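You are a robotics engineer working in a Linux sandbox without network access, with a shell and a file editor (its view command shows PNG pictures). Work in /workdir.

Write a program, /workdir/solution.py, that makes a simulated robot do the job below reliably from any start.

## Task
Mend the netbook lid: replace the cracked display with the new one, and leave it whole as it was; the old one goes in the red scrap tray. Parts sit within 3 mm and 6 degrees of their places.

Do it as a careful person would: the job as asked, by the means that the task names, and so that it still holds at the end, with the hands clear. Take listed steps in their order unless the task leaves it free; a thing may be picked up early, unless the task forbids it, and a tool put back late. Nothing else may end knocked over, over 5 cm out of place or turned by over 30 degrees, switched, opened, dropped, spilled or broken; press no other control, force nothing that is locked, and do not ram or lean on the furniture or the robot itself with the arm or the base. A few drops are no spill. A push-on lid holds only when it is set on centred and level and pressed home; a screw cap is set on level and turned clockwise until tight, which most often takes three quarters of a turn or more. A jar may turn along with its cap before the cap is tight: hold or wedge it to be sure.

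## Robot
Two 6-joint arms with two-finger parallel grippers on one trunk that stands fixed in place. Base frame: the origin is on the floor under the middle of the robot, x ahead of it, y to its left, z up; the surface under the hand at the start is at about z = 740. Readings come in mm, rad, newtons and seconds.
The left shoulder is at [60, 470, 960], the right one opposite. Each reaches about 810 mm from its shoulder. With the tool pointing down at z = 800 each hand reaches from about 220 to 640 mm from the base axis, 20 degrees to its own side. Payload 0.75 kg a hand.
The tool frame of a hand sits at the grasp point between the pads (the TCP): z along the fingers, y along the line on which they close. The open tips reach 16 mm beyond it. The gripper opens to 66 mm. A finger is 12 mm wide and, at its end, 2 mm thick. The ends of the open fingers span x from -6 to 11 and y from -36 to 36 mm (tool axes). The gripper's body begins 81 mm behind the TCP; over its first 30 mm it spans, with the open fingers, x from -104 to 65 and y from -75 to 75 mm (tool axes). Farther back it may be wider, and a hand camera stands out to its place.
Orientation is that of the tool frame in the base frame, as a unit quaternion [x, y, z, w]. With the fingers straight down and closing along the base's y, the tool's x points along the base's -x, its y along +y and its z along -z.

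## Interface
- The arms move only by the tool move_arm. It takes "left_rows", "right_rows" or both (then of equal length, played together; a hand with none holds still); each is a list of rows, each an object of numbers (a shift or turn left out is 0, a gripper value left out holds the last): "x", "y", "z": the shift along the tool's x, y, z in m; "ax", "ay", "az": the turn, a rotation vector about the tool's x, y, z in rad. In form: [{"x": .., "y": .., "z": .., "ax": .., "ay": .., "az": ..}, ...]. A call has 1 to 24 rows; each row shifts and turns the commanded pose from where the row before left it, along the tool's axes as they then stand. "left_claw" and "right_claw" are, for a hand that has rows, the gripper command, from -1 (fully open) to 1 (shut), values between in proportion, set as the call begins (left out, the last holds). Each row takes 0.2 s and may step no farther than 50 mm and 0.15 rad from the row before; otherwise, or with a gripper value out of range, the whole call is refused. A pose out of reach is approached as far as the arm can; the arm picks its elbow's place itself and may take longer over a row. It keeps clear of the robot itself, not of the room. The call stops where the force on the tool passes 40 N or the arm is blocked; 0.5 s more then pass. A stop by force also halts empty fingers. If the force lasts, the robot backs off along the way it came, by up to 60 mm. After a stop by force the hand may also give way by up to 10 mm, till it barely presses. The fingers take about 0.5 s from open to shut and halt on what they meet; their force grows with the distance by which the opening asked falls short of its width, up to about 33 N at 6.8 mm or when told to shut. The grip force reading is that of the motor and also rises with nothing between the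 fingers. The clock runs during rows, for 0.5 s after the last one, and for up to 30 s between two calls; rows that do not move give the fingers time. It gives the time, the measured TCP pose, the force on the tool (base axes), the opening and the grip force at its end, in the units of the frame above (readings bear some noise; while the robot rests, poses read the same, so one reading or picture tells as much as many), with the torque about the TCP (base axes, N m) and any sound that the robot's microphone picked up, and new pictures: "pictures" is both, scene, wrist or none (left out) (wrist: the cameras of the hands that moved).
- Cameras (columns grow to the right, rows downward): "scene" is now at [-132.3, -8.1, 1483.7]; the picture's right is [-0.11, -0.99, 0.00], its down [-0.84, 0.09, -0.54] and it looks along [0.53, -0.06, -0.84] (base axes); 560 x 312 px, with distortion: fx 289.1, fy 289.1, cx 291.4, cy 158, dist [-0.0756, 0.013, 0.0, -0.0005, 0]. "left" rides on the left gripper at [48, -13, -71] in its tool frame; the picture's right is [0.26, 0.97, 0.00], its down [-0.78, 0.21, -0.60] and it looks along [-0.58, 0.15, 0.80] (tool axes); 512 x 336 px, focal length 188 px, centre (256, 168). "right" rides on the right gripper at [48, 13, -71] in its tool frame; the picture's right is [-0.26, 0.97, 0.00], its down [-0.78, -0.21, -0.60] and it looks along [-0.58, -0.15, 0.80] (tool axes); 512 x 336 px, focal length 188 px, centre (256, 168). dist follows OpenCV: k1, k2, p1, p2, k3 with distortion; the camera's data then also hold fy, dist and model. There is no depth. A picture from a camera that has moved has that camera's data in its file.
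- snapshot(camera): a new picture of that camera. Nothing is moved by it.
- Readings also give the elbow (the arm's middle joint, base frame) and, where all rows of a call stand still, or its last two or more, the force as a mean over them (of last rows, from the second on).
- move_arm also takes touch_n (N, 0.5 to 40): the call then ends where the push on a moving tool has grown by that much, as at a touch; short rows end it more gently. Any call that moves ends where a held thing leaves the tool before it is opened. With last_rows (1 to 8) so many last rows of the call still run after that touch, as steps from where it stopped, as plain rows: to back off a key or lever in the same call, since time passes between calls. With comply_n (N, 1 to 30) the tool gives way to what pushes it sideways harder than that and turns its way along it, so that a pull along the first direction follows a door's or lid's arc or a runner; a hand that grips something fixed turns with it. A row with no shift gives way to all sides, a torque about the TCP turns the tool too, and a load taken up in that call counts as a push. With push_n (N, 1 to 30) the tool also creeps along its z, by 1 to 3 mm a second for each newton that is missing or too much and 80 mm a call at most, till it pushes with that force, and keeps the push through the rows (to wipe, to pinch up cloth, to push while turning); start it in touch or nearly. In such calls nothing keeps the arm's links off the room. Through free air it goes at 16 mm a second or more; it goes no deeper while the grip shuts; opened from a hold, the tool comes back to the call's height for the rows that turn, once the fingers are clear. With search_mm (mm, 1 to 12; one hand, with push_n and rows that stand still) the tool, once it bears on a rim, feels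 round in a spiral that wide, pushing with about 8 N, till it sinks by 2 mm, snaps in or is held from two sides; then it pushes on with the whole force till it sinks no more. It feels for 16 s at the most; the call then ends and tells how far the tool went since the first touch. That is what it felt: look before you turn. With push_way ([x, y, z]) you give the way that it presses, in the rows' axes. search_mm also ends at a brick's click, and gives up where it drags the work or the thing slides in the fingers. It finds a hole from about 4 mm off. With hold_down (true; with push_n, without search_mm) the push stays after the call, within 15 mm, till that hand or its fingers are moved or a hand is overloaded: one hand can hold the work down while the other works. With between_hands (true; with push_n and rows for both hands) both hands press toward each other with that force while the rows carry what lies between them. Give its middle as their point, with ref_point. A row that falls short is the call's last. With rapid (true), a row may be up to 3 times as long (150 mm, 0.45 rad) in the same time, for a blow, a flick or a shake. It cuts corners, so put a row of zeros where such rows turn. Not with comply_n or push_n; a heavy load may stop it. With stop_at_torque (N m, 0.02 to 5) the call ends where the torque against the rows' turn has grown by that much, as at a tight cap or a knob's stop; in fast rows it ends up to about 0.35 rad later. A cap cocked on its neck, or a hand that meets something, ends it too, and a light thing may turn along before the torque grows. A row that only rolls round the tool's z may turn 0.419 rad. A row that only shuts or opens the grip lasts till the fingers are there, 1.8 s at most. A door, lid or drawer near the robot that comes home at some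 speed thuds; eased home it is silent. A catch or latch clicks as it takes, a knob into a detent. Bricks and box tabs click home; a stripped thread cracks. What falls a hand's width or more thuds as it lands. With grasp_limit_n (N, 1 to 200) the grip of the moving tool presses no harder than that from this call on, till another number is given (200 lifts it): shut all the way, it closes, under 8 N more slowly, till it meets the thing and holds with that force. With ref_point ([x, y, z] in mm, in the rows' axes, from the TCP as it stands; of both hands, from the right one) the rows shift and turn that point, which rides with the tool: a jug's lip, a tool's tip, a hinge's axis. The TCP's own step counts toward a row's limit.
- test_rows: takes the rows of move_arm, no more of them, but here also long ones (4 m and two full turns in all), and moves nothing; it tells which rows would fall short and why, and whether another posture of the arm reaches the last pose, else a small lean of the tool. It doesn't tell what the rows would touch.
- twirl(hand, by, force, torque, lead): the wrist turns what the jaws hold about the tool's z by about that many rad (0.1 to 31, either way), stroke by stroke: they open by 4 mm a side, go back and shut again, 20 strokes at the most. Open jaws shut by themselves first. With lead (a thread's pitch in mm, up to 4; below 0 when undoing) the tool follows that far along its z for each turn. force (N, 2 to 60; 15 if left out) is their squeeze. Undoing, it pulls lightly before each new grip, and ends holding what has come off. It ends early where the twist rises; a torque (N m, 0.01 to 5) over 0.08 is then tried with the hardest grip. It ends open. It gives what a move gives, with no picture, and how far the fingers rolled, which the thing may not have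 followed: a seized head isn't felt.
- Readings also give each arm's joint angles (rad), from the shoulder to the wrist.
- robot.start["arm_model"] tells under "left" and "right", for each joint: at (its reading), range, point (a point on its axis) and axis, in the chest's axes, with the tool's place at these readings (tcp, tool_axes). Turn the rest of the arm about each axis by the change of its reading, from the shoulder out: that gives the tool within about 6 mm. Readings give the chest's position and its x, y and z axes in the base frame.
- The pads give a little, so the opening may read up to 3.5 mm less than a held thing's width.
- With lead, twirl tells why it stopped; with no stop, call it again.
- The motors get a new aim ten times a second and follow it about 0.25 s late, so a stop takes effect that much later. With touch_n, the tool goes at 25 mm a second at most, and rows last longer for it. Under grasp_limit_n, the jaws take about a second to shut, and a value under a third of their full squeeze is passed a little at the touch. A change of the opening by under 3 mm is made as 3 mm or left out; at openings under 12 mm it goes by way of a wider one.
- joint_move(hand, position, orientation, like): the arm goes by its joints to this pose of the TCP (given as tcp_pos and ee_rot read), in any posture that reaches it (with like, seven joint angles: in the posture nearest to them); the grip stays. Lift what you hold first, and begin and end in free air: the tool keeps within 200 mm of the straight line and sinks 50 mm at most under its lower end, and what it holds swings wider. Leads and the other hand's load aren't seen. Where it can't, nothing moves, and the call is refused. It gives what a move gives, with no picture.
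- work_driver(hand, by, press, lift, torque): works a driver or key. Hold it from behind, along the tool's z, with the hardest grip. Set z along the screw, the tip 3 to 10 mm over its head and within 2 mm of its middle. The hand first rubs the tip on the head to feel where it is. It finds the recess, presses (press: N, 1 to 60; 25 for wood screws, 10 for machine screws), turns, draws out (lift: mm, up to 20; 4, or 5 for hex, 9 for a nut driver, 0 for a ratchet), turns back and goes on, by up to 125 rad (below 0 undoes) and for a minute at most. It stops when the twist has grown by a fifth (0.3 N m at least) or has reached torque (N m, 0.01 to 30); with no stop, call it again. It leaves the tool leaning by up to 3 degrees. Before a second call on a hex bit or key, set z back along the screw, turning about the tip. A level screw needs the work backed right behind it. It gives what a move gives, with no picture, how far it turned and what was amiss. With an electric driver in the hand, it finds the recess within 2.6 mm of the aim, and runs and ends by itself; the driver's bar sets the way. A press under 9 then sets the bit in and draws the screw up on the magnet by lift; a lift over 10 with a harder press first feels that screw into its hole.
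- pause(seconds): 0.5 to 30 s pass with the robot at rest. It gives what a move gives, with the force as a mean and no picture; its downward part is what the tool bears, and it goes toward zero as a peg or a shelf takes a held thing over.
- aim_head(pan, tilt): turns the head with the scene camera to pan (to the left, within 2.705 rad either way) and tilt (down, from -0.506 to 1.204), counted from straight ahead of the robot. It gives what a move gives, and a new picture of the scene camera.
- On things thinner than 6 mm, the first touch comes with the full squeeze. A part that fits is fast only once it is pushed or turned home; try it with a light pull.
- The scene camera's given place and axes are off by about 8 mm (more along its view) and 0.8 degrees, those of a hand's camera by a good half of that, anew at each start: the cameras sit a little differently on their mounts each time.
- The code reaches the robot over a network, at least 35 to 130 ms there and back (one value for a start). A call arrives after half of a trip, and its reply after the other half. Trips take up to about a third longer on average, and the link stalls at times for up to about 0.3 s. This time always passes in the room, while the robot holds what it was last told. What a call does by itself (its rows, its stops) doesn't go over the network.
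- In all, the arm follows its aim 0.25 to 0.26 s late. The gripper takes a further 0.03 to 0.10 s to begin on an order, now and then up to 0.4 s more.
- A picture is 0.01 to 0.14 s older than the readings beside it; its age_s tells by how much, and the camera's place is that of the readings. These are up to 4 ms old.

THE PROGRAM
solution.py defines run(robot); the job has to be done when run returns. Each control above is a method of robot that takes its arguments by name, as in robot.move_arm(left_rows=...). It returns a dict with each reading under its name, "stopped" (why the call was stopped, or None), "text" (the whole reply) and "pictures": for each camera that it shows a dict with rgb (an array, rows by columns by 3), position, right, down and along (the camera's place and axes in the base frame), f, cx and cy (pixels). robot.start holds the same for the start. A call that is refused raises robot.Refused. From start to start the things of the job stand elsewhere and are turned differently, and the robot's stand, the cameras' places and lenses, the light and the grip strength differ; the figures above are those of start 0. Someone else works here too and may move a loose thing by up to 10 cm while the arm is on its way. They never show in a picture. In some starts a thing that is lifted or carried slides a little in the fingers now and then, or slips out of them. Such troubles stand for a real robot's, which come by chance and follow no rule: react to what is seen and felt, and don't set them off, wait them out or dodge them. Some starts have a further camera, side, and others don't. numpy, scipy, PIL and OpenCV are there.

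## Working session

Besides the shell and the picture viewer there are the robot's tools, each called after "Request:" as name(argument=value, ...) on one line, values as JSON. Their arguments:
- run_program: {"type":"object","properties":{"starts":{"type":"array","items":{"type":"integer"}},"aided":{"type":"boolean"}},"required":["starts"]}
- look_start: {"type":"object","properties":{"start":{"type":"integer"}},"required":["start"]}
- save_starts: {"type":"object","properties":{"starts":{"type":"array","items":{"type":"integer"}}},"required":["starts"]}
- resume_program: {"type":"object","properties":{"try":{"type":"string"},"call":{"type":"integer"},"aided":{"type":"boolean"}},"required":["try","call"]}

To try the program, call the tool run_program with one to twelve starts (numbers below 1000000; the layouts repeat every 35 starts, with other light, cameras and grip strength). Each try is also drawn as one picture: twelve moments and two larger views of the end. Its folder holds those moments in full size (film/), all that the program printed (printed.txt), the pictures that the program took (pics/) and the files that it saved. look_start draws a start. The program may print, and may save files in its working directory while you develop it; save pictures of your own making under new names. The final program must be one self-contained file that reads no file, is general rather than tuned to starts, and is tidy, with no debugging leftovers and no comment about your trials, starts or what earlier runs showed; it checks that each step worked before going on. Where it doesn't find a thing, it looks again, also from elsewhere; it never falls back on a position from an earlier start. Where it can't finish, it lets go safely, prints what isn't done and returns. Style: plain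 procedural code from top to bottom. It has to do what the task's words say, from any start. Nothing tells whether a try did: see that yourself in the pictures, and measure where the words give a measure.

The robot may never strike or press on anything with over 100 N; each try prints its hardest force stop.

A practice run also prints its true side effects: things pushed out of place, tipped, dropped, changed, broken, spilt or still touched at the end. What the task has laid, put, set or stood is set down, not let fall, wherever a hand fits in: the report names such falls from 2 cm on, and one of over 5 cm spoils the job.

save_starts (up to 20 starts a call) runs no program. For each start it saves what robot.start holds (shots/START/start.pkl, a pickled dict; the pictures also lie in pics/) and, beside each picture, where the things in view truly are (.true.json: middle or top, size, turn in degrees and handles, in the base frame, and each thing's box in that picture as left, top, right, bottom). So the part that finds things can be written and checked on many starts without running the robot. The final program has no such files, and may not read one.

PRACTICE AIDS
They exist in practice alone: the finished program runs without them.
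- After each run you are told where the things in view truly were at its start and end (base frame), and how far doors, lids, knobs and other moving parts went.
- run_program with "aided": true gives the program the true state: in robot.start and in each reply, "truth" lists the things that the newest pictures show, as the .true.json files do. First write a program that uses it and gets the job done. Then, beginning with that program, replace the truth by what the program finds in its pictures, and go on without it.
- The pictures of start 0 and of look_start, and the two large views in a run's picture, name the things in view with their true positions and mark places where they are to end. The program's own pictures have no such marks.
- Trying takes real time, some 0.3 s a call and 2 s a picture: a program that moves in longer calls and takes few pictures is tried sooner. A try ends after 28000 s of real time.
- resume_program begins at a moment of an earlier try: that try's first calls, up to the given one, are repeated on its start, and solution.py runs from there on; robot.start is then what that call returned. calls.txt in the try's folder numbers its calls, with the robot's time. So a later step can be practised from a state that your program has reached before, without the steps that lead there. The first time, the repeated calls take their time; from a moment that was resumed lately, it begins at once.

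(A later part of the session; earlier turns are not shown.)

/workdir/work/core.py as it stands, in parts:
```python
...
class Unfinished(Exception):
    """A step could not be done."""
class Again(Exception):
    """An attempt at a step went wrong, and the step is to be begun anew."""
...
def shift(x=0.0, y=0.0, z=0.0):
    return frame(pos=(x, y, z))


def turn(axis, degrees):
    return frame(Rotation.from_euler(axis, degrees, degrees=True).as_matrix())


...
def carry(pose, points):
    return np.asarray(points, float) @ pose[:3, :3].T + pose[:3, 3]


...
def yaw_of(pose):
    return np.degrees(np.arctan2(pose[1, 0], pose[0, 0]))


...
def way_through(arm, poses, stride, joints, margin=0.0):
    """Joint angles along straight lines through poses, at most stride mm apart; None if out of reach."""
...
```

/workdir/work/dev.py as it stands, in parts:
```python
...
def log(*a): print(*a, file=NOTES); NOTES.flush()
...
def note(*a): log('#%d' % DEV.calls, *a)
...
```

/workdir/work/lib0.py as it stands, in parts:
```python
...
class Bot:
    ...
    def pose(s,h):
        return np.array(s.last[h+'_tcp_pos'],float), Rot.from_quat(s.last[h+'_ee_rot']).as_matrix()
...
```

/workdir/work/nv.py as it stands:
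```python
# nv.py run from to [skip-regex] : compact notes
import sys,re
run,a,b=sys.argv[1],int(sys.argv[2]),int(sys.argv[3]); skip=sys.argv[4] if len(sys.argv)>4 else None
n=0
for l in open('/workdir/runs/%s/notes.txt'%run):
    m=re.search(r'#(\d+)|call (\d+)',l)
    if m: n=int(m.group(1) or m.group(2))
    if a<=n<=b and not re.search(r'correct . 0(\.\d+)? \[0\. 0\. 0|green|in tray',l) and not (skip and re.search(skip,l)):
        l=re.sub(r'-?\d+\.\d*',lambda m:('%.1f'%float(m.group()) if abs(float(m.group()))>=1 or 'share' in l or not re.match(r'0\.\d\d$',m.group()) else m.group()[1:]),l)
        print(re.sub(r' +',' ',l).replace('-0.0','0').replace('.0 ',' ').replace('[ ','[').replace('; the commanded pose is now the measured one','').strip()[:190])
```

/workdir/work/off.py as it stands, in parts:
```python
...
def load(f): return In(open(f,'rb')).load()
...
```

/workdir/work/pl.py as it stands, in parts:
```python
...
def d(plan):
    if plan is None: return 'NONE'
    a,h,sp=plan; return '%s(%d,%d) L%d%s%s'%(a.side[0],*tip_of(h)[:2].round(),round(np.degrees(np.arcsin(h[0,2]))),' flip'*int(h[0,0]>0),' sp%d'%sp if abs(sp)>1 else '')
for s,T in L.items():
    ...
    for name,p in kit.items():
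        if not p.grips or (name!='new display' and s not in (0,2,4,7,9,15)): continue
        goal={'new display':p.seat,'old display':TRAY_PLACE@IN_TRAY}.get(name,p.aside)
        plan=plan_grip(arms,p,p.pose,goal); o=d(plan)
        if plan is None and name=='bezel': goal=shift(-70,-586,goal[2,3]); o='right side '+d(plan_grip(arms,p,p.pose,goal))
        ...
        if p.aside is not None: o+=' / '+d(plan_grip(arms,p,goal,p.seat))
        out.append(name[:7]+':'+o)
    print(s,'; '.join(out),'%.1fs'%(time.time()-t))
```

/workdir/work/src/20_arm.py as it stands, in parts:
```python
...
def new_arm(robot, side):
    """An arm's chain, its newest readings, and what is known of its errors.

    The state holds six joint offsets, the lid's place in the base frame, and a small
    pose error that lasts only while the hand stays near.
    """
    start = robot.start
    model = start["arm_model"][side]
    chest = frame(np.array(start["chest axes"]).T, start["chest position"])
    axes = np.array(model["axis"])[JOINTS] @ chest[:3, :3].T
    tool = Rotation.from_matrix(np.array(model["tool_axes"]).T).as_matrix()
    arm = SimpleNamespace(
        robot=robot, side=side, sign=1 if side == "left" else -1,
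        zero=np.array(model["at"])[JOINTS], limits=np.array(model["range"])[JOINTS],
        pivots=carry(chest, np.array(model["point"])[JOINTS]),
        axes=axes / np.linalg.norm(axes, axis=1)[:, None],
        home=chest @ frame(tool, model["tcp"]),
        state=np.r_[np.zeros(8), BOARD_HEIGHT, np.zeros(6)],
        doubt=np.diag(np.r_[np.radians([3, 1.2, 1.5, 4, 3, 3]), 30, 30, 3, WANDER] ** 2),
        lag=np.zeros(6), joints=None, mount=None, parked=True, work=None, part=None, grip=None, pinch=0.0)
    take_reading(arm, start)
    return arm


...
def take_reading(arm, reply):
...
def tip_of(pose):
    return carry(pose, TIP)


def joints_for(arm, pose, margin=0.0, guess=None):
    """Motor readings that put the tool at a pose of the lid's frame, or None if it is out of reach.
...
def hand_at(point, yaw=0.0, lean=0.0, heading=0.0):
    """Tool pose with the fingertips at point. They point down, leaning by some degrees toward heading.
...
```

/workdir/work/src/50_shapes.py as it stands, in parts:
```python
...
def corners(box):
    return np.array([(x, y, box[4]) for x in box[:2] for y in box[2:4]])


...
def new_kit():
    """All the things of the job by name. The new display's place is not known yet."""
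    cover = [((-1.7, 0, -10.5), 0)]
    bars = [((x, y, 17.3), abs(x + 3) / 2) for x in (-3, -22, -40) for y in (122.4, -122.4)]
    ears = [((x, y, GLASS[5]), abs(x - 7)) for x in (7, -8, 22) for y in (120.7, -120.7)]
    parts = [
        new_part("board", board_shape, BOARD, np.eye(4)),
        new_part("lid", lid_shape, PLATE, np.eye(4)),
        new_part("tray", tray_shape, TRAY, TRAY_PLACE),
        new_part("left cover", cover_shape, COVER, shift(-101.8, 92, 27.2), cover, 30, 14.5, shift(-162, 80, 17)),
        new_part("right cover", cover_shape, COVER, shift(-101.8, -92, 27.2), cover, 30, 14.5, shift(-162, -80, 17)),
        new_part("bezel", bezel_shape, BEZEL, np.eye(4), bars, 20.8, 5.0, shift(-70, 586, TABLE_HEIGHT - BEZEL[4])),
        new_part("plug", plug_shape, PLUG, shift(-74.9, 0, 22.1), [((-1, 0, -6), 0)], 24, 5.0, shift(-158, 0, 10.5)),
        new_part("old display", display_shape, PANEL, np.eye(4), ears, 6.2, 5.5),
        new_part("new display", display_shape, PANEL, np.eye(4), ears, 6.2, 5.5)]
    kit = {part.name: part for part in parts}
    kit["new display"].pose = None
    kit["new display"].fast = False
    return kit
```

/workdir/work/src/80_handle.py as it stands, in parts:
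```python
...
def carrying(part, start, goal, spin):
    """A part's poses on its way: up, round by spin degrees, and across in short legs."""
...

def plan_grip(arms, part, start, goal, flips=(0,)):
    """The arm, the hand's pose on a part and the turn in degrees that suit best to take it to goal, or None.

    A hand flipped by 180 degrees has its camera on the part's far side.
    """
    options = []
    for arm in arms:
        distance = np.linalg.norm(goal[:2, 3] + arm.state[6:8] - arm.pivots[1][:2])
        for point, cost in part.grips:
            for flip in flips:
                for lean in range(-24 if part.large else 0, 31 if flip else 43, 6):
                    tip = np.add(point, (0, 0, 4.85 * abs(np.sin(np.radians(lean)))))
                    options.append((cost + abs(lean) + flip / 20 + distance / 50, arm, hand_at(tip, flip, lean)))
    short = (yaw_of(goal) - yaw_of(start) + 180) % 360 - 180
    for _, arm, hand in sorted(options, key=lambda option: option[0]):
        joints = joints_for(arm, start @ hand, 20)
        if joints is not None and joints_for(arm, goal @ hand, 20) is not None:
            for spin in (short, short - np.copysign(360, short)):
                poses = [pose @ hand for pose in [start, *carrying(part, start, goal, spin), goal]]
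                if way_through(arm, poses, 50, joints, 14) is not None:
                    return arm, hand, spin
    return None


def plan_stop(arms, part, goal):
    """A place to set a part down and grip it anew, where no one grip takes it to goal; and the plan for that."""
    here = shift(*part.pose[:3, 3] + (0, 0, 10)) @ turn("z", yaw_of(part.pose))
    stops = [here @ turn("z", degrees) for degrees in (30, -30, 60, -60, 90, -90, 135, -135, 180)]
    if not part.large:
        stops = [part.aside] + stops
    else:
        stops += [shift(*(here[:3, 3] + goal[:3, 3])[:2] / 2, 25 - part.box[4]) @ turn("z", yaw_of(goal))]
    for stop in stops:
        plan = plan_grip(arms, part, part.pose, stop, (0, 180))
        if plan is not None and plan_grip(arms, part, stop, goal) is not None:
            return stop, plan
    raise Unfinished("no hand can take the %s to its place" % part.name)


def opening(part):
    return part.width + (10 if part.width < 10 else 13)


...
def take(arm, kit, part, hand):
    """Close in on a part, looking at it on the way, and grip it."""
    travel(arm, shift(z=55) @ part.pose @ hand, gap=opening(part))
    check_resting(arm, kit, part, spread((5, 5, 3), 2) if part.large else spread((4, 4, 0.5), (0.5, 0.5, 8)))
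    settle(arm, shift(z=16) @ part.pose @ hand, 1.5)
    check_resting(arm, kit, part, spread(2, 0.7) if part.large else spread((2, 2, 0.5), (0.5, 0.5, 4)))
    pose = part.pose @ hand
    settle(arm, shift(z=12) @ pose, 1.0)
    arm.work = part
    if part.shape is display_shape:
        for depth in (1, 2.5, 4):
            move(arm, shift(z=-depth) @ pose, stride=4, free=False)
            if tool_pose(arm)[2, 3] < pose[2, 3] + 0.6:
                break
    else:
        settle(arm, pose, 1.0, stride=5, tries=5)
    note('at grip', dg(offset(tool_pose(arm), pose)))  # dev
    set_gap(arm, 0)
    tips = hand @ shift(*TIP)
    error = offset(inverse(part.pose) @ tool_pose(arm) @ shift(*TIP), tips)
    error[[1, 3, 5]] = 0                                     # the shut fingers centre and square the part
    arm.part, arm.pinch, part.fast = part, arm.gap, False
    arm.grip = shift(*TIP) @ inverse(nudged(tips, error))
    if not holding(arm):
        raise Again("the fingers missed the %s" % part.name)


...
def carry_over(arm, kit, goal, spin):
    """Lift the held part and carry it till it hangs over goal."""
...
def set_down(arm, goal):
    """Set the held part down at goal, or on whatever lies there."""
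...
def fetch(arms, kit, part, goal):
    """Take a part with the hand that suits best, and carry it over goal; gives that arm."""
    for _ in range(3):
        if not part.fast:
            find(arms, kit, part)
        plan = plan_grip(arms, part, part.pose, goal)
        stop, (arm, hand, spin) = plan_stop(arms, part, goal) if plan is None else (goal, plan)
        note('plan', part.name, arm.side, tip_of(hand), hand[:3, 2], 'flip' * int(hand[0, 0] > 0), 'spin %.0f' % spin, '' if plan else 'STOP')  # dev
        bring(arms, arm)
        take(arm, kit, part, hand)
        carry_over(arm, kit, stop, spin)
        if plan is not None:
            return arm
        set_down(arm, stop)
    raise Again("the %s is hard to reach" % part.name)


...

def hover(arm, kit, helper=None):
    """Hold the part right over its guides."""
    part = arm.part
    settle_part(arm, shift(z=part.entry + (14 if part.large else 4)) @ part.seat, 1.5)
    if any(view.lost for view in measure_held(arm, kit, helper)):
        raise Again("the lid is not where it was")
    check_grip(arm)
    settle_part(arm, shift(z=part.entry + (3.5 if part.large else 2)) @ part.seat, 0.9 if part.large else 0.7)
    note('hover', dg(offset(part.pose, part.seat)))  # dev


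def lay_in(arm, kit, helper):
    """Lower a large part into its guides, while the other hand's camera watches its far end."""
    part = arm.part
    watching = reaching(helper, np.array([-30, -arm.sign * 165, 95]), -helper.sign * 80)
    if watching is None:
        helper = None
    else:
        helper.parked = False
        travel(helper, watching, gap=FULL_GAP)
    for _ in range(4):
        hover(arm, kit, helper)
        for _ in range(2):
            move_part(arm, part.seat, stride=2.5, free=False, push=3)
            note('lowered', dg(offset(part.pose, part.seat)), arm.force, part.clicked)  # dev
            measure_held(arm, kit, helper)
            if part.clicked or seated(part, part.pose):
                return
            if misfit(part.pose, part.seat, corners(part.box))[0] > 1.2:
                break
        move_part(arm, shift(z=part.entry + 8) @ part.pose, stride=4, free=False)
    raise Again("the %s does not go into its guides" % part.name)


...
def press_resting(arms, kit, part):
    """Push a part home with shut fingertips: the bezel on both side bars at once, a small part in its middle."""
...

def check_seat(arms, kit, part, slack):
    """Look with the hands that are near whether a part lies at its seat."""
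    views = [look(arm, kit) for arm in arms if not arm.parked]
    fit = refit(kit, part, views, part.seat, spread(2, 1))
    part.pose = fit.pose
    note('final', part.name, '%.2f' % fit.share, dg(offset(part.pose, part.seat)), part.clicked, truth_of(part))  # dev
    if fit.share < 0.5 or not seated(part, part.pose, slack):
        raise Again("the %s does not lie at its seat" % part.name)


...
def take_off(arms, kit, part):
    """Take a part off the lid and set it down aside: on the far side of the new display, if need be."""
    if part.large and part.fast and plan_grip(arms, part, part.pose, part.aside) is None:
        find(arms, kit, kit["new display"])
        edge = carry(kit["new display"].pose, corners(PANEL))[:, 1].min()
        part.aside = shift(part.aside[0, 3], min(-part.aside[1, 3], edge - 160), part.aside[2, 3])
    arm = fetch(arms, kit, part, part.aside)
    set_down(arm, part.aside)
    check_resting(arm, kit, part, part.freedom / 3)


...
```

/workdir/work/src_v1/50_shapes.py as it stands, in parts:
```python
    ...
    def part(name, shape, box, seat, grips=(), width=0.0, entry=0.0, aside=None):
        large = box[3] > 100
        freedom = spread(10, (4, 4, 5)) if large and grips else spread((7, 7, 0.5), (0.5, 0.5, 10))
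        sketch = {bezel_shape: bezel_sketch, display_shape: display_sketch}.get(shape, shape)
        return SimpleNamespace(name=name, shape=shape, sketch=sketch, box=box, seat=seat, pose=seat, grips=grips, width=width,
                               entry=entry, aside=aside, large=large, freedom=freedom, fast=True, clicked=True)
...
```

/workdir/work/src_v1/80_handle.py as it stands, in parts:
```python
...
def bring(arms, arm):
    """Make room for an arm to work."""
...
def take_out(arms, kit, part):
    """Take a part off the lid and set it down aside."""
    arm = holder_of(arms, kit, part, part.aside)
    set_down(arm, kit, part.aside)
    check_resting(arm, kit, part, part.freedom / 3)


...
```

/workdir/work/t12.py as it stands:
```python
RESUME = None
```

View /workdir/runs/025_start15/film.png

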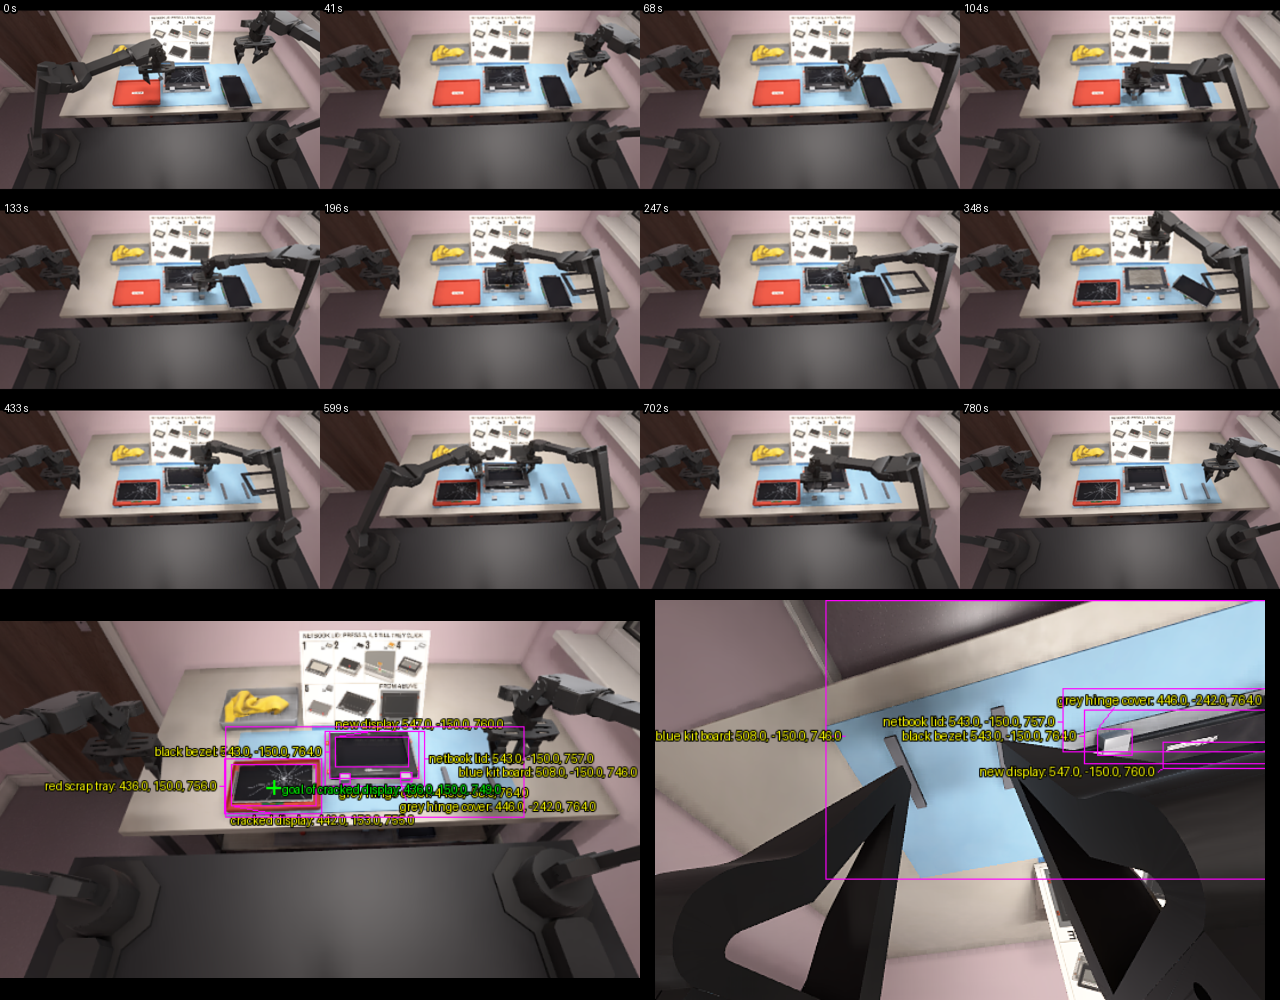

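```bash
cd /workdir/work; python3 nv.py 025_start2 290 385 'wide|search|rest' | head -44; echo; python3 nv.py 025_start6 208 230 'wide'
```

```text
#294 held bezel .87 297 gap 19.8 change [0 .04 -0.2 .25 .06 0] pose [-0.5 .79 18 .58 .12 -0.1] T(0 0 37 yaw 0 tilt 1)
#296 hover [-0.4 -0.3 8.7 -0.1 .15 -0.1]
#297 lowered [-0.5 -0.1 .53 -0.1 .07 -0.1] [-4.4 3.1 7 ] False
#299 held bezel .91 308 gap 19.8 change [-0.1 0 .86 -0.3 .31 .12] pose [-0.4 -0.1 1.4 -0.4 .36 .07] T(0 0 20 yaw 0 tilt 0)
#299 misfit 0.5 2.9
#300 lowered [.03 -0.2 .91 -0.3 .21 .18] [1.7 -0.1 8.3] False
#302 held bezel .91 304 gap 19.8 change [-0.2 -0.1 .44 -0.2 .11 -0.1 ] pose [-0.2 -0.2 1.4 -0.5 .31 .07] T(0 0 20 yaw 0 tilt 0)
#302 misfit 0.4 3.1
#307 held bezel .87 311 gap 19.8 change [.16 -0.1 .12 0 -0.1 0] pose [-0.2 -0.4 20 -0.1 -0.1 -0.2] T(0 0 39 yaw 0 tilt 0)
#308 hover [-0.6 .31 7.9 .16 .19 -0.1]
#309 lowered [.05 -0.4 1.1 -0.1 -0.1 0 ] [1.6 -2.3 6 ] False
#311 held bezel .92 310 gap 19.8 change [-0.1 -0.1 .63 -0.2 .38 .11] pose [-0.2 -0.2 1.9 -0.3 .28 0.1 ] T(0 0 20 yaw 0 tilt 0)
#311 misfit 0.5 3.1
#312 lowered [-0.1 -0.1 1.1 0 .03 .15] [0.9 -0.1 7.5] False
#314 held bezel .90 303 gap 19.8 change [-0.1 -0.1 0.9 -0.4 .26 .01] pose [-0.2 -0.2 2 -0.4 .28 .17] T(0 0 20 yaw 0 tilt 0)
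#314 misfit 0.7 3.3
#318 held bezel .82 297 gap 19.8 change [.05 0 -0.2 .03 -0.2 -0.1] pose [.68 -0.8 19.7 0 -0.3 -0.1] T(1 -1 38 yaw 0 tilt 0)
#320 hover [.78 0 7.1 .13 .06 .04]
#321 lowered [-0.4 .14 1.7 -0.4 .12 .29] [-2.8 1.5 6.8] False
#323 held bezel .85 286 gap 19.8 change [-0.1 0 .43 -0.1 0 .03] pose [-0.4 0.2 2.2 -0.5 .12 0.3 ] T(0 0 20 yaw 0 tilt 0)
#323 misfit 1.4 3.5
#328 held bezel .77 264 gap 19.8 change [.09 .04 -0.4 .05 .02 0] pose [0 -0.9 19.1 .17 0 .06] T(0 -1 38 yaw 0 tilt 1)
#333 hover [.37 .23 8.6 .05 -0.1 .04]
#334 lowered [-0.1 0 1 -0.2 .01 0] [-2.7 1.5 7.2] False
#336 held bezel .73 250 gap 19.8 change [.13 -0.1 1.3 -0.6 .12 .15] pose [-0.1 -0.1 2.4 -0.8 .11 .16] T(0 0 20 yaw 0 tilt 0)
#336 misfit 0.5 4.4
#337 lowered [0 .05 1.1 -0.1 .58 .23] [-9.5 5.2 8.7] False
#339 held bezel .77 261 gap 20.1 change [.04 -0.2 1.2 -0.5 -0.4 0] pose [0 -0.1 2.4 -0.7 .19 .18] T(0 0 20 yaw 0 tilt 0)
#339 misfit 0.6 4.2
#340 AGAIN the bezel does not go into its guides
#357 found bezel [.24 .17 .87] .92 yaw 0 tilt 0.5 T(0 0 21 yaw 0 tilt 0)
#357 plan bezel left [-3 122.4 17.3] [0 0 -1.0] spin -0
#366 at grip [.53 -0.5 -0.1 0 -0.1 -0.1]
#369 held bezel .93 135 gap 19.8 change [1.9 .49 -8 1.6 -1.2 .21] pose [2 .58 15.4 1.6 -0.3 .19] T(1 0 34 yaw 0 tilt 2)
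#371 held bezel .90 131 gap 19.8 change [.42 .07 -0.5 .16 0 .04] pose [1.9 1.5 19.7 .41 .05 .15] T(1 1 39 yaw 0 tilt 1)
#373 held bezel .89 110 gap 19.8 change [.17 .09 -0.3 .15 -0.2 0] pose [-1.1 -0.8 23.2 -0.1 -0.2 0] T(-2 -1 42 yaw 0 tilt 1)
#377 held bezel .76 277 gap 19.8 change [-0.4 -0.1 .54 -0.2 .27 .01] pose [.33 .19 20.4 -0.2 .06 -0.1] T(-1 0 39 yaw 0 tilt 1)
#384 hover [.31 .77 7.8 .17 -0.2 -0.1]
#385 lowered [.78 .12 1.3 -0.2 -0.1 0.4 ] [0.1 -0.2 6.5] False

#208 held new display .98 120 gap 5.6 change [.19 -0.2 -1.1 -0.5 -0.1 0] pose [-35.2 -169.6 29.2 -0.7 .19 0.2 ] T(-34 -169 48 yaw 0 tilt 3)
#210 held new display .85 104 gap 5.6 change [.08 .02 .15 .08 -0.2 .01] pose [-19.7 -84.1 31.9 -0.4 .13 .23] T(-18 -84 50 yaw 0 tilt 3)
#212 held new display .92 112 gap 5.6 change [-0.1 -0.1 -0.2 -0.2 .16 .03] pose [1.4 -0.2 29.2 -0.8 -0.1 -0.1] T(4 0 48 yaw 0 tilt 2)
#218 held new display .84 268 gap 5.6 change [-1.7 .46 2.9 1.4 1.3 .18] pose [-3.1 .08 21.7 1.2 1.5 .25] T(1 -1 37 yaw 0 tilt 3)
#220 hover [-0.3 .28 9.5 0 .16 -0.1]
#221 lowered [.91 0.1 0 .11 -0.3 .06] [0 -0.9 3 ] False
#223 held new display .92 288 gap 5.6 change [-0.5 .04 .52 .34 -0.4 .04] pose [.14 0 .05 .44 -0.6 .15] T(4 0 16 yaw 0 tilt 0)
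#223 misfit 0.4 1.8
#228 final new display .93 [-0.1 -0.3 -1.1 .25 -1 .05] False T(4 -1 15 yaw 0 tilt 0)
#228 misfit 0.6 2.6
#228 AGAIN the new display does not lie at its seat
```

```bash
cd /workdir/work; cat > mf.py <<'E'
import sys,glob,re
for d in sorted(sum([glob.glob('/workdir/runs/%s_*'%p) for p in sys.argv[2:]],[])):
    L=open(d+'/notes.txt').read().split('\n'); out=[]
    for a,b in zip(L,L[1:]):
        if 'misfit' in b and sys.argv[1] in a:
            v=[float(x) for x in re.findall(r'-?\d+\.\d*',re.findall(r'\[([^\]]*)\]',a)[-1])]
            k=(93,133) if 'bezel' in a else (75,117)
            up=v[2]+abs(v[3])*k[1]/57.3+abs(v[4])*k[0]/57.3
            T=re.search(r'T\((\S+) (\S+) (\S+) yaw (\S+) tilt (\S+)\)',a)
            out.append('%s%s/%.1f(%s)'%('F' if 'final' in a else '',b.split()[2],up,' '.join(T.groups()) if T else ''))
    if out: print(d[14:],' '.join(out[:7]))
E
python3 mf.py bezel 020 021 024 025; python3 mf.py "new display" 020 021 024 025; python3 - <<'E'
import pickle,glob,numpy as np
for d in sorted(glob.glob('/workdir/runs/02[145]_*/log.pkl')):
    L=pickle.load(open(d,'rb')); print(d[14:25],[(s[0],min((o[s+'_joint angles'][5],n) for n,_,_,o in L)) for s in ('left','right')],end='; ')
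E
```

```text
020_start0 1.2/1.7(0 0 21 0 1)
020_start1 0.4/1.7(0 0 21 0 0)
020_start3 3.6/-0.1(-2 2 28 0 4) 1.3/-0.8(1 1 27 0 3)
021_start10 2.2/1.2(-4 0 22 0 1) 0.2/3.9(0 0 21 0 1) 0.5/1.2(0 0 20 0 0)
021_start12 0.7/1.8(0 0 21 0 1)
021_start14 1.6/0.7(0 0 20 0 0)
021_start4 0.3/1.2(0 0 20 0 0)
021_start7 0.5/1.5(-3 0 24 0 2) 1.1/0.9(0 1 21 0 0)
021_start8 1.8/26.1(0 1 32 0 6) 1.2/2.0(0 0 21 0 0)
021_start9 1.3/0.8(0 -1 21 0 0)
024_start5 0.5/2.5(0 0 21 0 1) F0.3/1.7(0 0 21 0 0)
025_start15 0.7/1.7(-3 0 22 0 1) F3.4/2.3(-3 0 21 0 1) 1.3/1.0(0 0 21 0 0) F0.9/0.9(0 0 21 0 0)
025_start18 3.2/13.3(-1 2 27 0 3) 0.4/1.0(0 0 20 0 0) F0.4/1.9(0 0 21 0 0)
025_start2 0.5/2.9(0 0 20 0 0) 0.4/3.1(0 0 20 0 0) 0.5/3.1(0 0 20 0 0) 0.7/3.3(0 0 20 0 0) 1.4/3.5(0 0 20 0 0) 0.5/4.4(0 0 20 0 0) 0.6/4.2(0 0 20 0 0)
025_start6 0.8/1.7(0 0 21 0 1) F1.3/1.2(0 0 21 0 0)
025_start7 1.6/0.4(0 0 21 0 0) F1.9/0.7(0 0 21 0 0)
020_start0 0.3/2.3(4 0 17 0 1) F0.4/1.3(4 0 15 0 0)
020_start1 0.6/0.6(4 0 16 0 1) F0.7/1.1(4 0 15 0 0)
020_start2 1.0/1.0(4 0 16 0 1) F0.9/1.5(4 0 15 0 0)
020_start3 0.8/3.0(4 0 17 0 1) 0.8/1.0(5 0 16 0 0) F0.4/1.3(5 0 15 0 0)
021_start10 0.6/1.5(4 0 16 0 0) F0.8/1.1(4 0 15 0 0)
021_start12 0.7/1.9(4 0 16 0 0) F0.7/1.6(4 0 15 0 0)
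021_start14 0.3/1.9(4 0 16 0 0) F0.5/0.7(4 -1 15 0 0)
021_start4 0.4/2.5(4 0 17 0 1) F0.8/1.5(4 0 15 0 0)
021_start6 4.6/10.7(7 2 20 0 2) 5.8/9.2(2 -2 22 1 1) 1.9/9.4(4 0 22 0 0) 3.0/10.7(5 1 21 -1 1) 4.4/9.6(5 2 20 -1 1) 3.6/11.5(4 -3 20 1 2) 2.0/9.6(4 -3 20 0 2)
021_start7 0.5/1.0(4 0 16 0 0) F0.8/1.2(5 1 15 0 0)
021_start8 1.5/3.9(4 -1 17 0 1) 0.8/1.9(5 1 16 0 0) F0.6/1.6(5 1 15 0 0)
021_start9 0.4/0.7(5 0 16 0 1) F0.6/1.1(5 0 15 0 0)
024_start5 1.1/1.9(4 0 16 0 1) F0.7/1.2(5 0 15 0 0)
025_start15 0.9/-0.1(4 0 16 0 0) F2.0/-0.6(4 0 15 0 0) 0.6/1.1(4 0 16 0 0) F0.3/-0.1(3 0 15 0 0)
025_start18 0.4/1.3(4 0 16 0 0) F1.2/0.5(4 0 15 0 0)
025_start2 0.9/0.7(4 0 16 0 0) F0.4/1.6(4 0 15 0 0)
025_start6 0.4/1.8(4 0 16 0 0) F0.6/0.7(4 -1 15 0 0) 1.2/2.2(4 0 16 0 0) F0.4/0.8(4 0 15 0 0)
025_start7 0.7/4.0(3 0 17 0 1) 0.8/0.6(4 0 16 0 0) F1.2/0.7(5 1 15 0 0)
025_start9 1.7/5.8(2 1 19 0 3) 0.8/2.1(4 1 16 0 0) F0.6/1.1(4 1 15 0 0)
021_start10 [('l', (0.562, 170)), ('r', (0.155, 193))]; 021_start11 [('l', (0.625, 161)), ('r', (0.579, 209))]; 021_start12 [('l', (0.602, 169)), ('r', (0.737, 183))]; 021_start13 [('l', (0.572, 170)), ('r', (0.36, 252))]; 021_start14 [('l', (0.541, 171)), ('r', (0.761, 197))]; 021_start2/ [('l', (0.618, 161)), ('r', (0.276, 186))]; 021_start4/ [('l', (0.564, 172)), ('r', (0.504, 210))]; 021_start5/ [('l', (0.569, 172)), ('r', (0.405, 247))]; 021_start6/ [('l', (0.62, 169)), ('r', (0.559, 187))]; 021_start7/ [('l', (0.298, 172)), ('r', (0.457, 189))]; 021_start8/ [('l', (0.618, 175)), ('r', (0.7, 190))]; 021_start9/ [('l', (0.082, 318)), ('r', (0.574, 217))]; 024_start5/ [('l', (0.56, 183)), ('r', (0.595, 240))]; 025_start15 [('l', (0.581, 458)), ('r', (0.297, 169))]; 025_start18 [('l', (0.602, 194)), ('r', (0.524, 248))]; 025_start2/ [('l', (0.625, 175)),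 ('r', (0.274, 206))]; 025_start6/ [('l', (0.618, 180)), ('r', (0.552, 198))]; 025_start7/ [('l', (0.195, 181)), ('r', (0.464, 195))]; 025_start9/ [('l', (-0.944, 322)), ('r', (0.571, 189))]; 
```

```bash
cd /workdir/work; cat > ed.py <<'E'
def sub(p,*pairs):
    p='/workdir/work/src/'+p; s=open(p).read()
    for a,b in pairs:
        assert s.count(a)==1,(p,a,s.count(a)); s=s.replace(a,b)
    open(p,'w').write(s)
def between(p,a,b,new):
    p='/workdir/work/src/'+p; s=open(p).read(); i=s.index(a); j=s.index(b,i+1); open(p,'w').write(s[:i]+new+s[j:])
E
python3 - <<'E'
from ed import *
sub('20_arm.py',('    take_reading(arm, start)\n','    arm.limits[4, 0] = 0.1                                   # a straight wrist would flip over\n    take_reading(arm, start)\n'))
sub('50_shapes.py',('shift(-70, 586, TABLE','shift(0, 586, TABLE'))
between('80_handle.py','def plan_grip(','def opening(','''def plan_grip(arms, part, start, goal, flips=(0,)):
    """The arm, the hand's pose on a part and the turn in degrees that suit best to take it to goal, or None.

    A hand flipped by 180 degrees has its camera on the part's far side.
    """
    options = []
    for arm in arms:
        distance = np.linalg.norm(goal[:2, 3] + arm.state[6:8] - arm.pivots[1][:2])
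        for point, cost in part.grips:
            for flip in flips:
                for lean in range(-24 if part.large else 0, 31 if flip or part.large else 43, 6):
                    tip = np.add(point, (0, 0, 4.85 * abs(np.sin(np.radians(lean)))))
                    options.append((cost + abs(lean) + flip / 20 + distance / 50, arm, hand_at(tip, flip, lean)))
    short = (yaw_of(goal) - yaw_of(start) + 180) % 360 - 180
    for cost, arm, hand in sorted(options, key=lambda option: option[0]):
        joints = joints_for(arm, start @ hand, 20)
        if joints is not None and joints_for(arm, goal @ hand, 20) is not None:
            for spin in (short, short - np.copysign(360, short)):
                poses = [pose @ hand for pose in [start, *carrying(part, start, goal, spin), goal]]
                if way_through(arm, poses, 50, joints, 14) is not None:
                    return SimpleNamespace(arm=arm, hand=hand, spin=spin, goal=goal, cost=cost)
    return None


def plan_stop(arms, part, goal):
    """Where no one grip takes a part to goal: the plan to set it down on the way, to be gripped anew."""
    here, yaw = part.pose[:3, 3], yaw_of(part.pose)
    height = 21 - part.box[4] if part.large else here[2] + 3
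    stops = [(shift(*here[:2], height) @ turn("z", yaw + degrees), abs(degrees) / 30)
             for degrees in (30, -30, 60, -60, 90, -90, 135, -135, 180)]
    if part.large:
        stops += [(shift(*(here + (goal[:3, 3] - here) * share)[:2], height) @ turn("z", yaw_of(goal)), 10)
                  for share in (0.1, 0.2, 0.3, 0.45, 0.55, 0.7, 0.8, 0.9)]
    else:
        stops += [(part.aside, -10)]
    plans = []
    for stop, cost in stops:
        onward = plan_grip(arms, part, stop, goal)
        plan = onward and plan_grip(arms, part, part.pose, stop, (0, 180))
        if plan:
            plans.append((plan.cost + onward.cost + cost, plan))
    if not plans:
        raise Unfinished("no hand can take the %s to its place" % part.name)
    return min(plans, key=lambda pair: pair[0])[1]


''')
between('80_handle.py','        plan = plan_grip(arms, part, part.pose, goal)\n','def hover(','''        plan = plan_grip(arms, part, part.pose, goal) or plan_stop(arms, part, goal)
        note('plan', part.name, plan.arm.side, tip_of(plan.hand), plan.hand[:3, 2], 'flip' * int(plan.hand[0, 0] > 0), 'spin %.0f' % plan.spin, '' if plan.goal is goal else 'STOP %s' % plan.goal[:2, 3].round())  # dev
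        bring(arms, plan.arm)
        take(plan.arm, kit, part, plan.hand)
        carry_over(plan.arm, kit, plan.goal, plan.spin)
        if plan.goal is goal:
            return plan.arm
        set_down(plan.arm, plan.goal)
    raise Again("the %s is hard to reach" % part.name)


def seated(part):
    """Whether a part lies in its guides. One that clicks home stands a little proud till then."""
    error = carry(part.pose, corners(part.box)) - carry(part.seat, corners(part.box))
    level, proud = np.linalg.norm(error[:, :2], axis=1).max(), error[:, 2].max()
    note('misfit', round(level, 1), round(proud, 1))  # dev
    return level < (2.3 if part.large else 3.5) and proud < (2.7 if part.shape is display_shape else 4.5)


''')
sub('80_handle.py',('part.clicked or seated(part, part.pose):','part.clicked or seated(part):'),
('def check_seat(arms, kit, part, slack):','def check_seat(arms, kit, part):'),('not seated(part, part.pose, slack)','not seated(part)'),
('''    if part.shape is display_shape:
        check_seat(arms, kit, part, 1.0)
    elif not part.clicked:
        check_seat(arms, kit, part, 1.4)
        press_resting(arms, kit, part)
        if not part.clicked:
            raise Again("the %s has not clicked home" % part.name)
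    else:
        check_seat(arms, kit, part, 2.0)
''','''    check_seat(arms, kit, part)
    if part.shape is not display_shape and not part.clicked:
        press_resting(arms, kit, part)
        if not part.clicked:
            raise Again("the %s has not clicked home" % part.name)
'''),
('(part.aside, -10)','(part.aside.copy(), -10)'))
between('80_handle.py','    """Take a part off the lid and set it down aside: on','    arm = fetch(arms, kit, part, part.aside)','    """Take a part off the lid and set it down aside."""\n')
s=open('pl.py').read()
s=s.replace("a,h,sp=plan; ","a,h,sp=plan.arm,plan.hand,plan.spin; ")
i=s.index("        plan=plan_grip(arms,p,p.pose,goal)"); j=s.index("        out.append(name[:7]")
s=s[:i]+'''        def full(goal):
            plan=plan_grip(arms,p,p.pose,goal)
            if plan: return d(plan)
            try: plan=plan_stop(arms,p,goal)
            except Unfinished: return 'IMPOSSIBLE'
            return 'STOP%s '%plan.goal[:2,3].round()+d(plan)+' then '+d(plan_grip(arms,p,plan.goal,goal))
        o=full(goal)
        if p.aside is not None: p.pose=goal; o+=' / '+full(p.seat)
'''+s[j:]
s=s.replace("if not p.grips or","if not p.large or not p.grips or").replace("    print(s,'; '.join(out)","    if len(out)>1 or 'L0' not in out[0] or 'STOP' in out[0]: print(s,'; '.join(out)")
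open('pl.py','w').write(s)
E
./mk.sh t12.py; python3 pl.py
```

```text
0 bezel:l(-3,122) L0 / l(-3,122) L0; old dis:l(7,121) L0; new dis:r(7,-121) L0 sp19 0.2s
2 bezel:l(-3,122) L0 / l(-3,122) L0; old dis:l(7,121) L0; new dis:r(-8,-121) L24 sp92 0.3s
4 bezel:l(-3,122) L0 / l(-3,122) L0; old dis:l(7,121) L0; new dis:r(7,-121) L12 sp-182 0.2s
5 new dis:STOP[ -75. -336.] r(7,121) L0 sp30 then r(7,-121) L0 sp115 7.1s
7 bezel:l(-3,122) L6 / l(-3,122) L6; old dis:l(7,121) L12; new dis:r(7,-121) L0 sp62 0.2s
9 bezel:l(-22,122) L18 / l(-22,122) L18; old dis:STOP[-22.  60.] r(7,-121) L0 then l(7,121) L0; new dis:r(7,-121) L0 sp132 1.6s
10 new dis:r(7,-121) L30 sp92 0.1s
11 new dis:STOP[ -71. -302.] r(7,121) L0 sp30 then r(7,-121) L0 sp108 3.7s
13 new dis:STOP[ -90. -341.] r(7,121) L0 sp30 then r(7,-121) L0 sp115 6.4s
15 bezel:STOP[  0. 117.] r(-3,-122) L6 then l(-3,122) L18 / STOP[  0. 176.] l(-3,122) L6 then r(-3,-122) L18; old dis:STOP[-50. 135.] r(7,-121) L0 then l(7,121) L0; new dis:r(7,-121) L0 sp89 5.3s
18 new dis:STOP[ -79. -321.] r(7,121) L0 sp30 then r(7,-121) L12 sp96 3.4s
30 new dis:r(7,-121) L12 sp83 0.1s
34 new dis:r(7,-121) L12 sp62 0.1s
```

```bash
cd /workdir/work; ls; wc -l src/*.py; cat mk.sh; cat t12.py; cat dev.py; ls ../runs | tail -20
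```

```text
V.pkl
a.png
ag.py
ag2.py
arm1.py
arm2.py
arm3.py
b.png
ba.py
ba2.py
ba3.py
ba4.py
bench.pkl
bench.py
bench2.py
bench3.py
c.png
cl.py
core.py
crop.py
dev.py
dr.py
ed.py
fing.pkl
fing.py
fing2.py
fit.py
fp.py
h1.py
h2.py
h3.py
kin.py
lagan.py
lay.py
lib0.py
m0.png
m1.png
m1.py
m2.py
mf.py
mk.sh
mk_mask.py
model.py
mont.py
mv.py
nv.py
o.txt
off.py
old_vision_smc.py
p.pkl
p2.pkl
p3.pkl
pl.py
sh.py
sh0.pkl
sh1.pkl
src
src_v1
st.py
stiff.py
sv.py
t1.py
t10.py
t11.py
t12.py
t2.py
t3.py
t4.py
t5.py
t6.py
t7.py
t8.py
t9.py
vis.py
z1.py
   24 src/00_head.py
   48 src/10_geom.py
  151 src/20_arm.py
  143 src/30_motion.py
  208 src/40_vision.py
  143 src/50_shapes.py
  208 src/60_calib.py
  165 src/70_find.py
  424 src/80_handle.py
 1514 total
#!/bin/bash
# mk.sh test_file : library + hooks + test into solution.py
cd /workdir/work
cat src/*.py > core.py
cat core.py dev.py "$1" > ../solution.py
python3 -m py_compile ../solution.py
RESUME = None
# ---- development hooks
import pickle, copy, os, time, types, io
np.set_printoptions(suppress=True, linewidth=170, precision=2)
DEV = SimpleNamespace(calls=0, kit=None, verbose=False, log=[], truth=None, robot=None, t=0)
NOTES = open('notes.txt', 'w')
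def log(*a): print(*a, file=NOTES); NOTES.flush()
def truth_of(part):
    T = DEV.truth or []
    key = {'old display': 'cracked', 'new display': 'new', 'plug': 'plug'}.get(part.name, part.name.split()[-1])
    o = DEV.origin
    return ' '.join('T(%d %d %d yaw %d tilt %s)' % (*(np.array(t['centre']) - o), (t['yaw'] + 270) % 360 - 180, t.get('tilt')) for t in T if 'yaw' in t and 'centre' in t and key in t['name'] and (key != 'cover' or np.linalg.norm(np.array(t['centre']) - o - part.pose[:3, 3]) < 90))
class Spy:
    def __init__(s, r): s._r = r; s.start = r.start; s.Refused = r.Refused; DEV.robot = s; DEV.origin = np.zeros(3)
    def __getattr__(s, name):
        f = getattr(s._r, name)
        def g(**kw):
            out = f(**kw); DEV.calls += 1; DEV.last = out
            if name != 'snapshot':
                DEV.t = out['t']
                DEV.log.append((DEV.calls, name, kw, {k: v for k, v in out.items() if k not in ('pictures', 'text')}))
                if out['stopped'] or out.get('heard'): log('   #%d' % DEV.calls, (out['stopped'] or '')[:150], 'HEARD ' + out['heard'] if out.get('heard') else '')
            return out
        return g
class Out(pickle.Pickler):
    def persistent_id(s, o): return 'robot' if isinstance(o, Spy) else o.__name__ if isinstance(o, types.FunctionType) and o.__name__.endswith(('_shape', '_sketch')) else None
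class In(pickle.Unpickler):
    def persistent_load(s, n): return DEV.robot if n == 'robot' else globals()[n]
def dump(o, name):
    with open(name, 'wb') as f: Out(f).dump(o)
def snapshot(arm):
    r = arm.robot.snapshot(camera=arm.side); pic = r['pictures'][arm.side]; DEV.truth = r.get('truth')
    for t in DEV.truth or []:
        if t['name'] == 'blue kit board': DEV.origin = np.array([t['centre'][0] + 35, t['centre'][1], 745])
    dump(dict(pic=pic, rgb=pic['rgb'], arm=arm, kit=DEV.kit, truth=r.get('truth'), call=DEV.calls), 'v%04d%s.pkl' % (DEV.calls, arm.side[0]))
    return make_view(arm, pic)
def tr(name): return [(t.get('centre'), t['yaw'], t.get('tilt')) for t in DEV.truth or [] if 'yaw' in t and name in t['name']]
def show(arm, tag=''):
    p = tool_pose(arm) @ shift(*TIP)
    log('#%d' % DEV.calls, tag, arm.side[0], 'tip', p[:3, 3], 'z', p[:3, 2], 'F', arm.force, 'gap', arm.gap, 'lag', np.degrees(arm.lag))
def dg(e): return np.r_[e[:3], np.degrees(e[3:])]
def checkpoint(name, arms, kit):
    dump(dict(arms=arms, kit=kit, calls=DEV.calls), 'cp_%s.pkl' % name.replace(' ', '_')); log('== checkpoint', name, 'call', DEV.calls, 't', DEV.t)
def restore(robot, path):
    d = In(open(path, 'rb')).load(); DEV.calls = d['calls']; DEV.kit = d['kit']
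    return d['arms'], d['kit']
def flush(): pickle.dump(DEV.log, open('log.pkl', 'wb'))
def note(*a): log('#%d' % DEV.calls, *a)
_correct = correct
def correct(arm, kit, view, *a, **k):
    p0 = tool_pose(arm); s = _correct(arm, kit, view, *a, **k); e = offset(tool_pose(arm), p0)
    if DEV.verbose or 0.3 < s < 0.5 and kit['tray'].fast or np.linalg.norm(e[:3]) > 2: log('   #%d correct' % DEV.calls, arm.side[0], round(s, 2), dg(e))
    return s
_take_bearings = take_bearings
def take_bearings(arms, kit):
    if not RESUME: _take_bearings(arms, kit)
021_start4
021_start5
021_start6
021_start7
021_start8
021_start9
022_start12
023_start15
023_start18
023_start2
023_start5
023_start6
023_start9
024_start5
025_start15
025_start18
025_start2
025_start6
025_start7
025_start9
```

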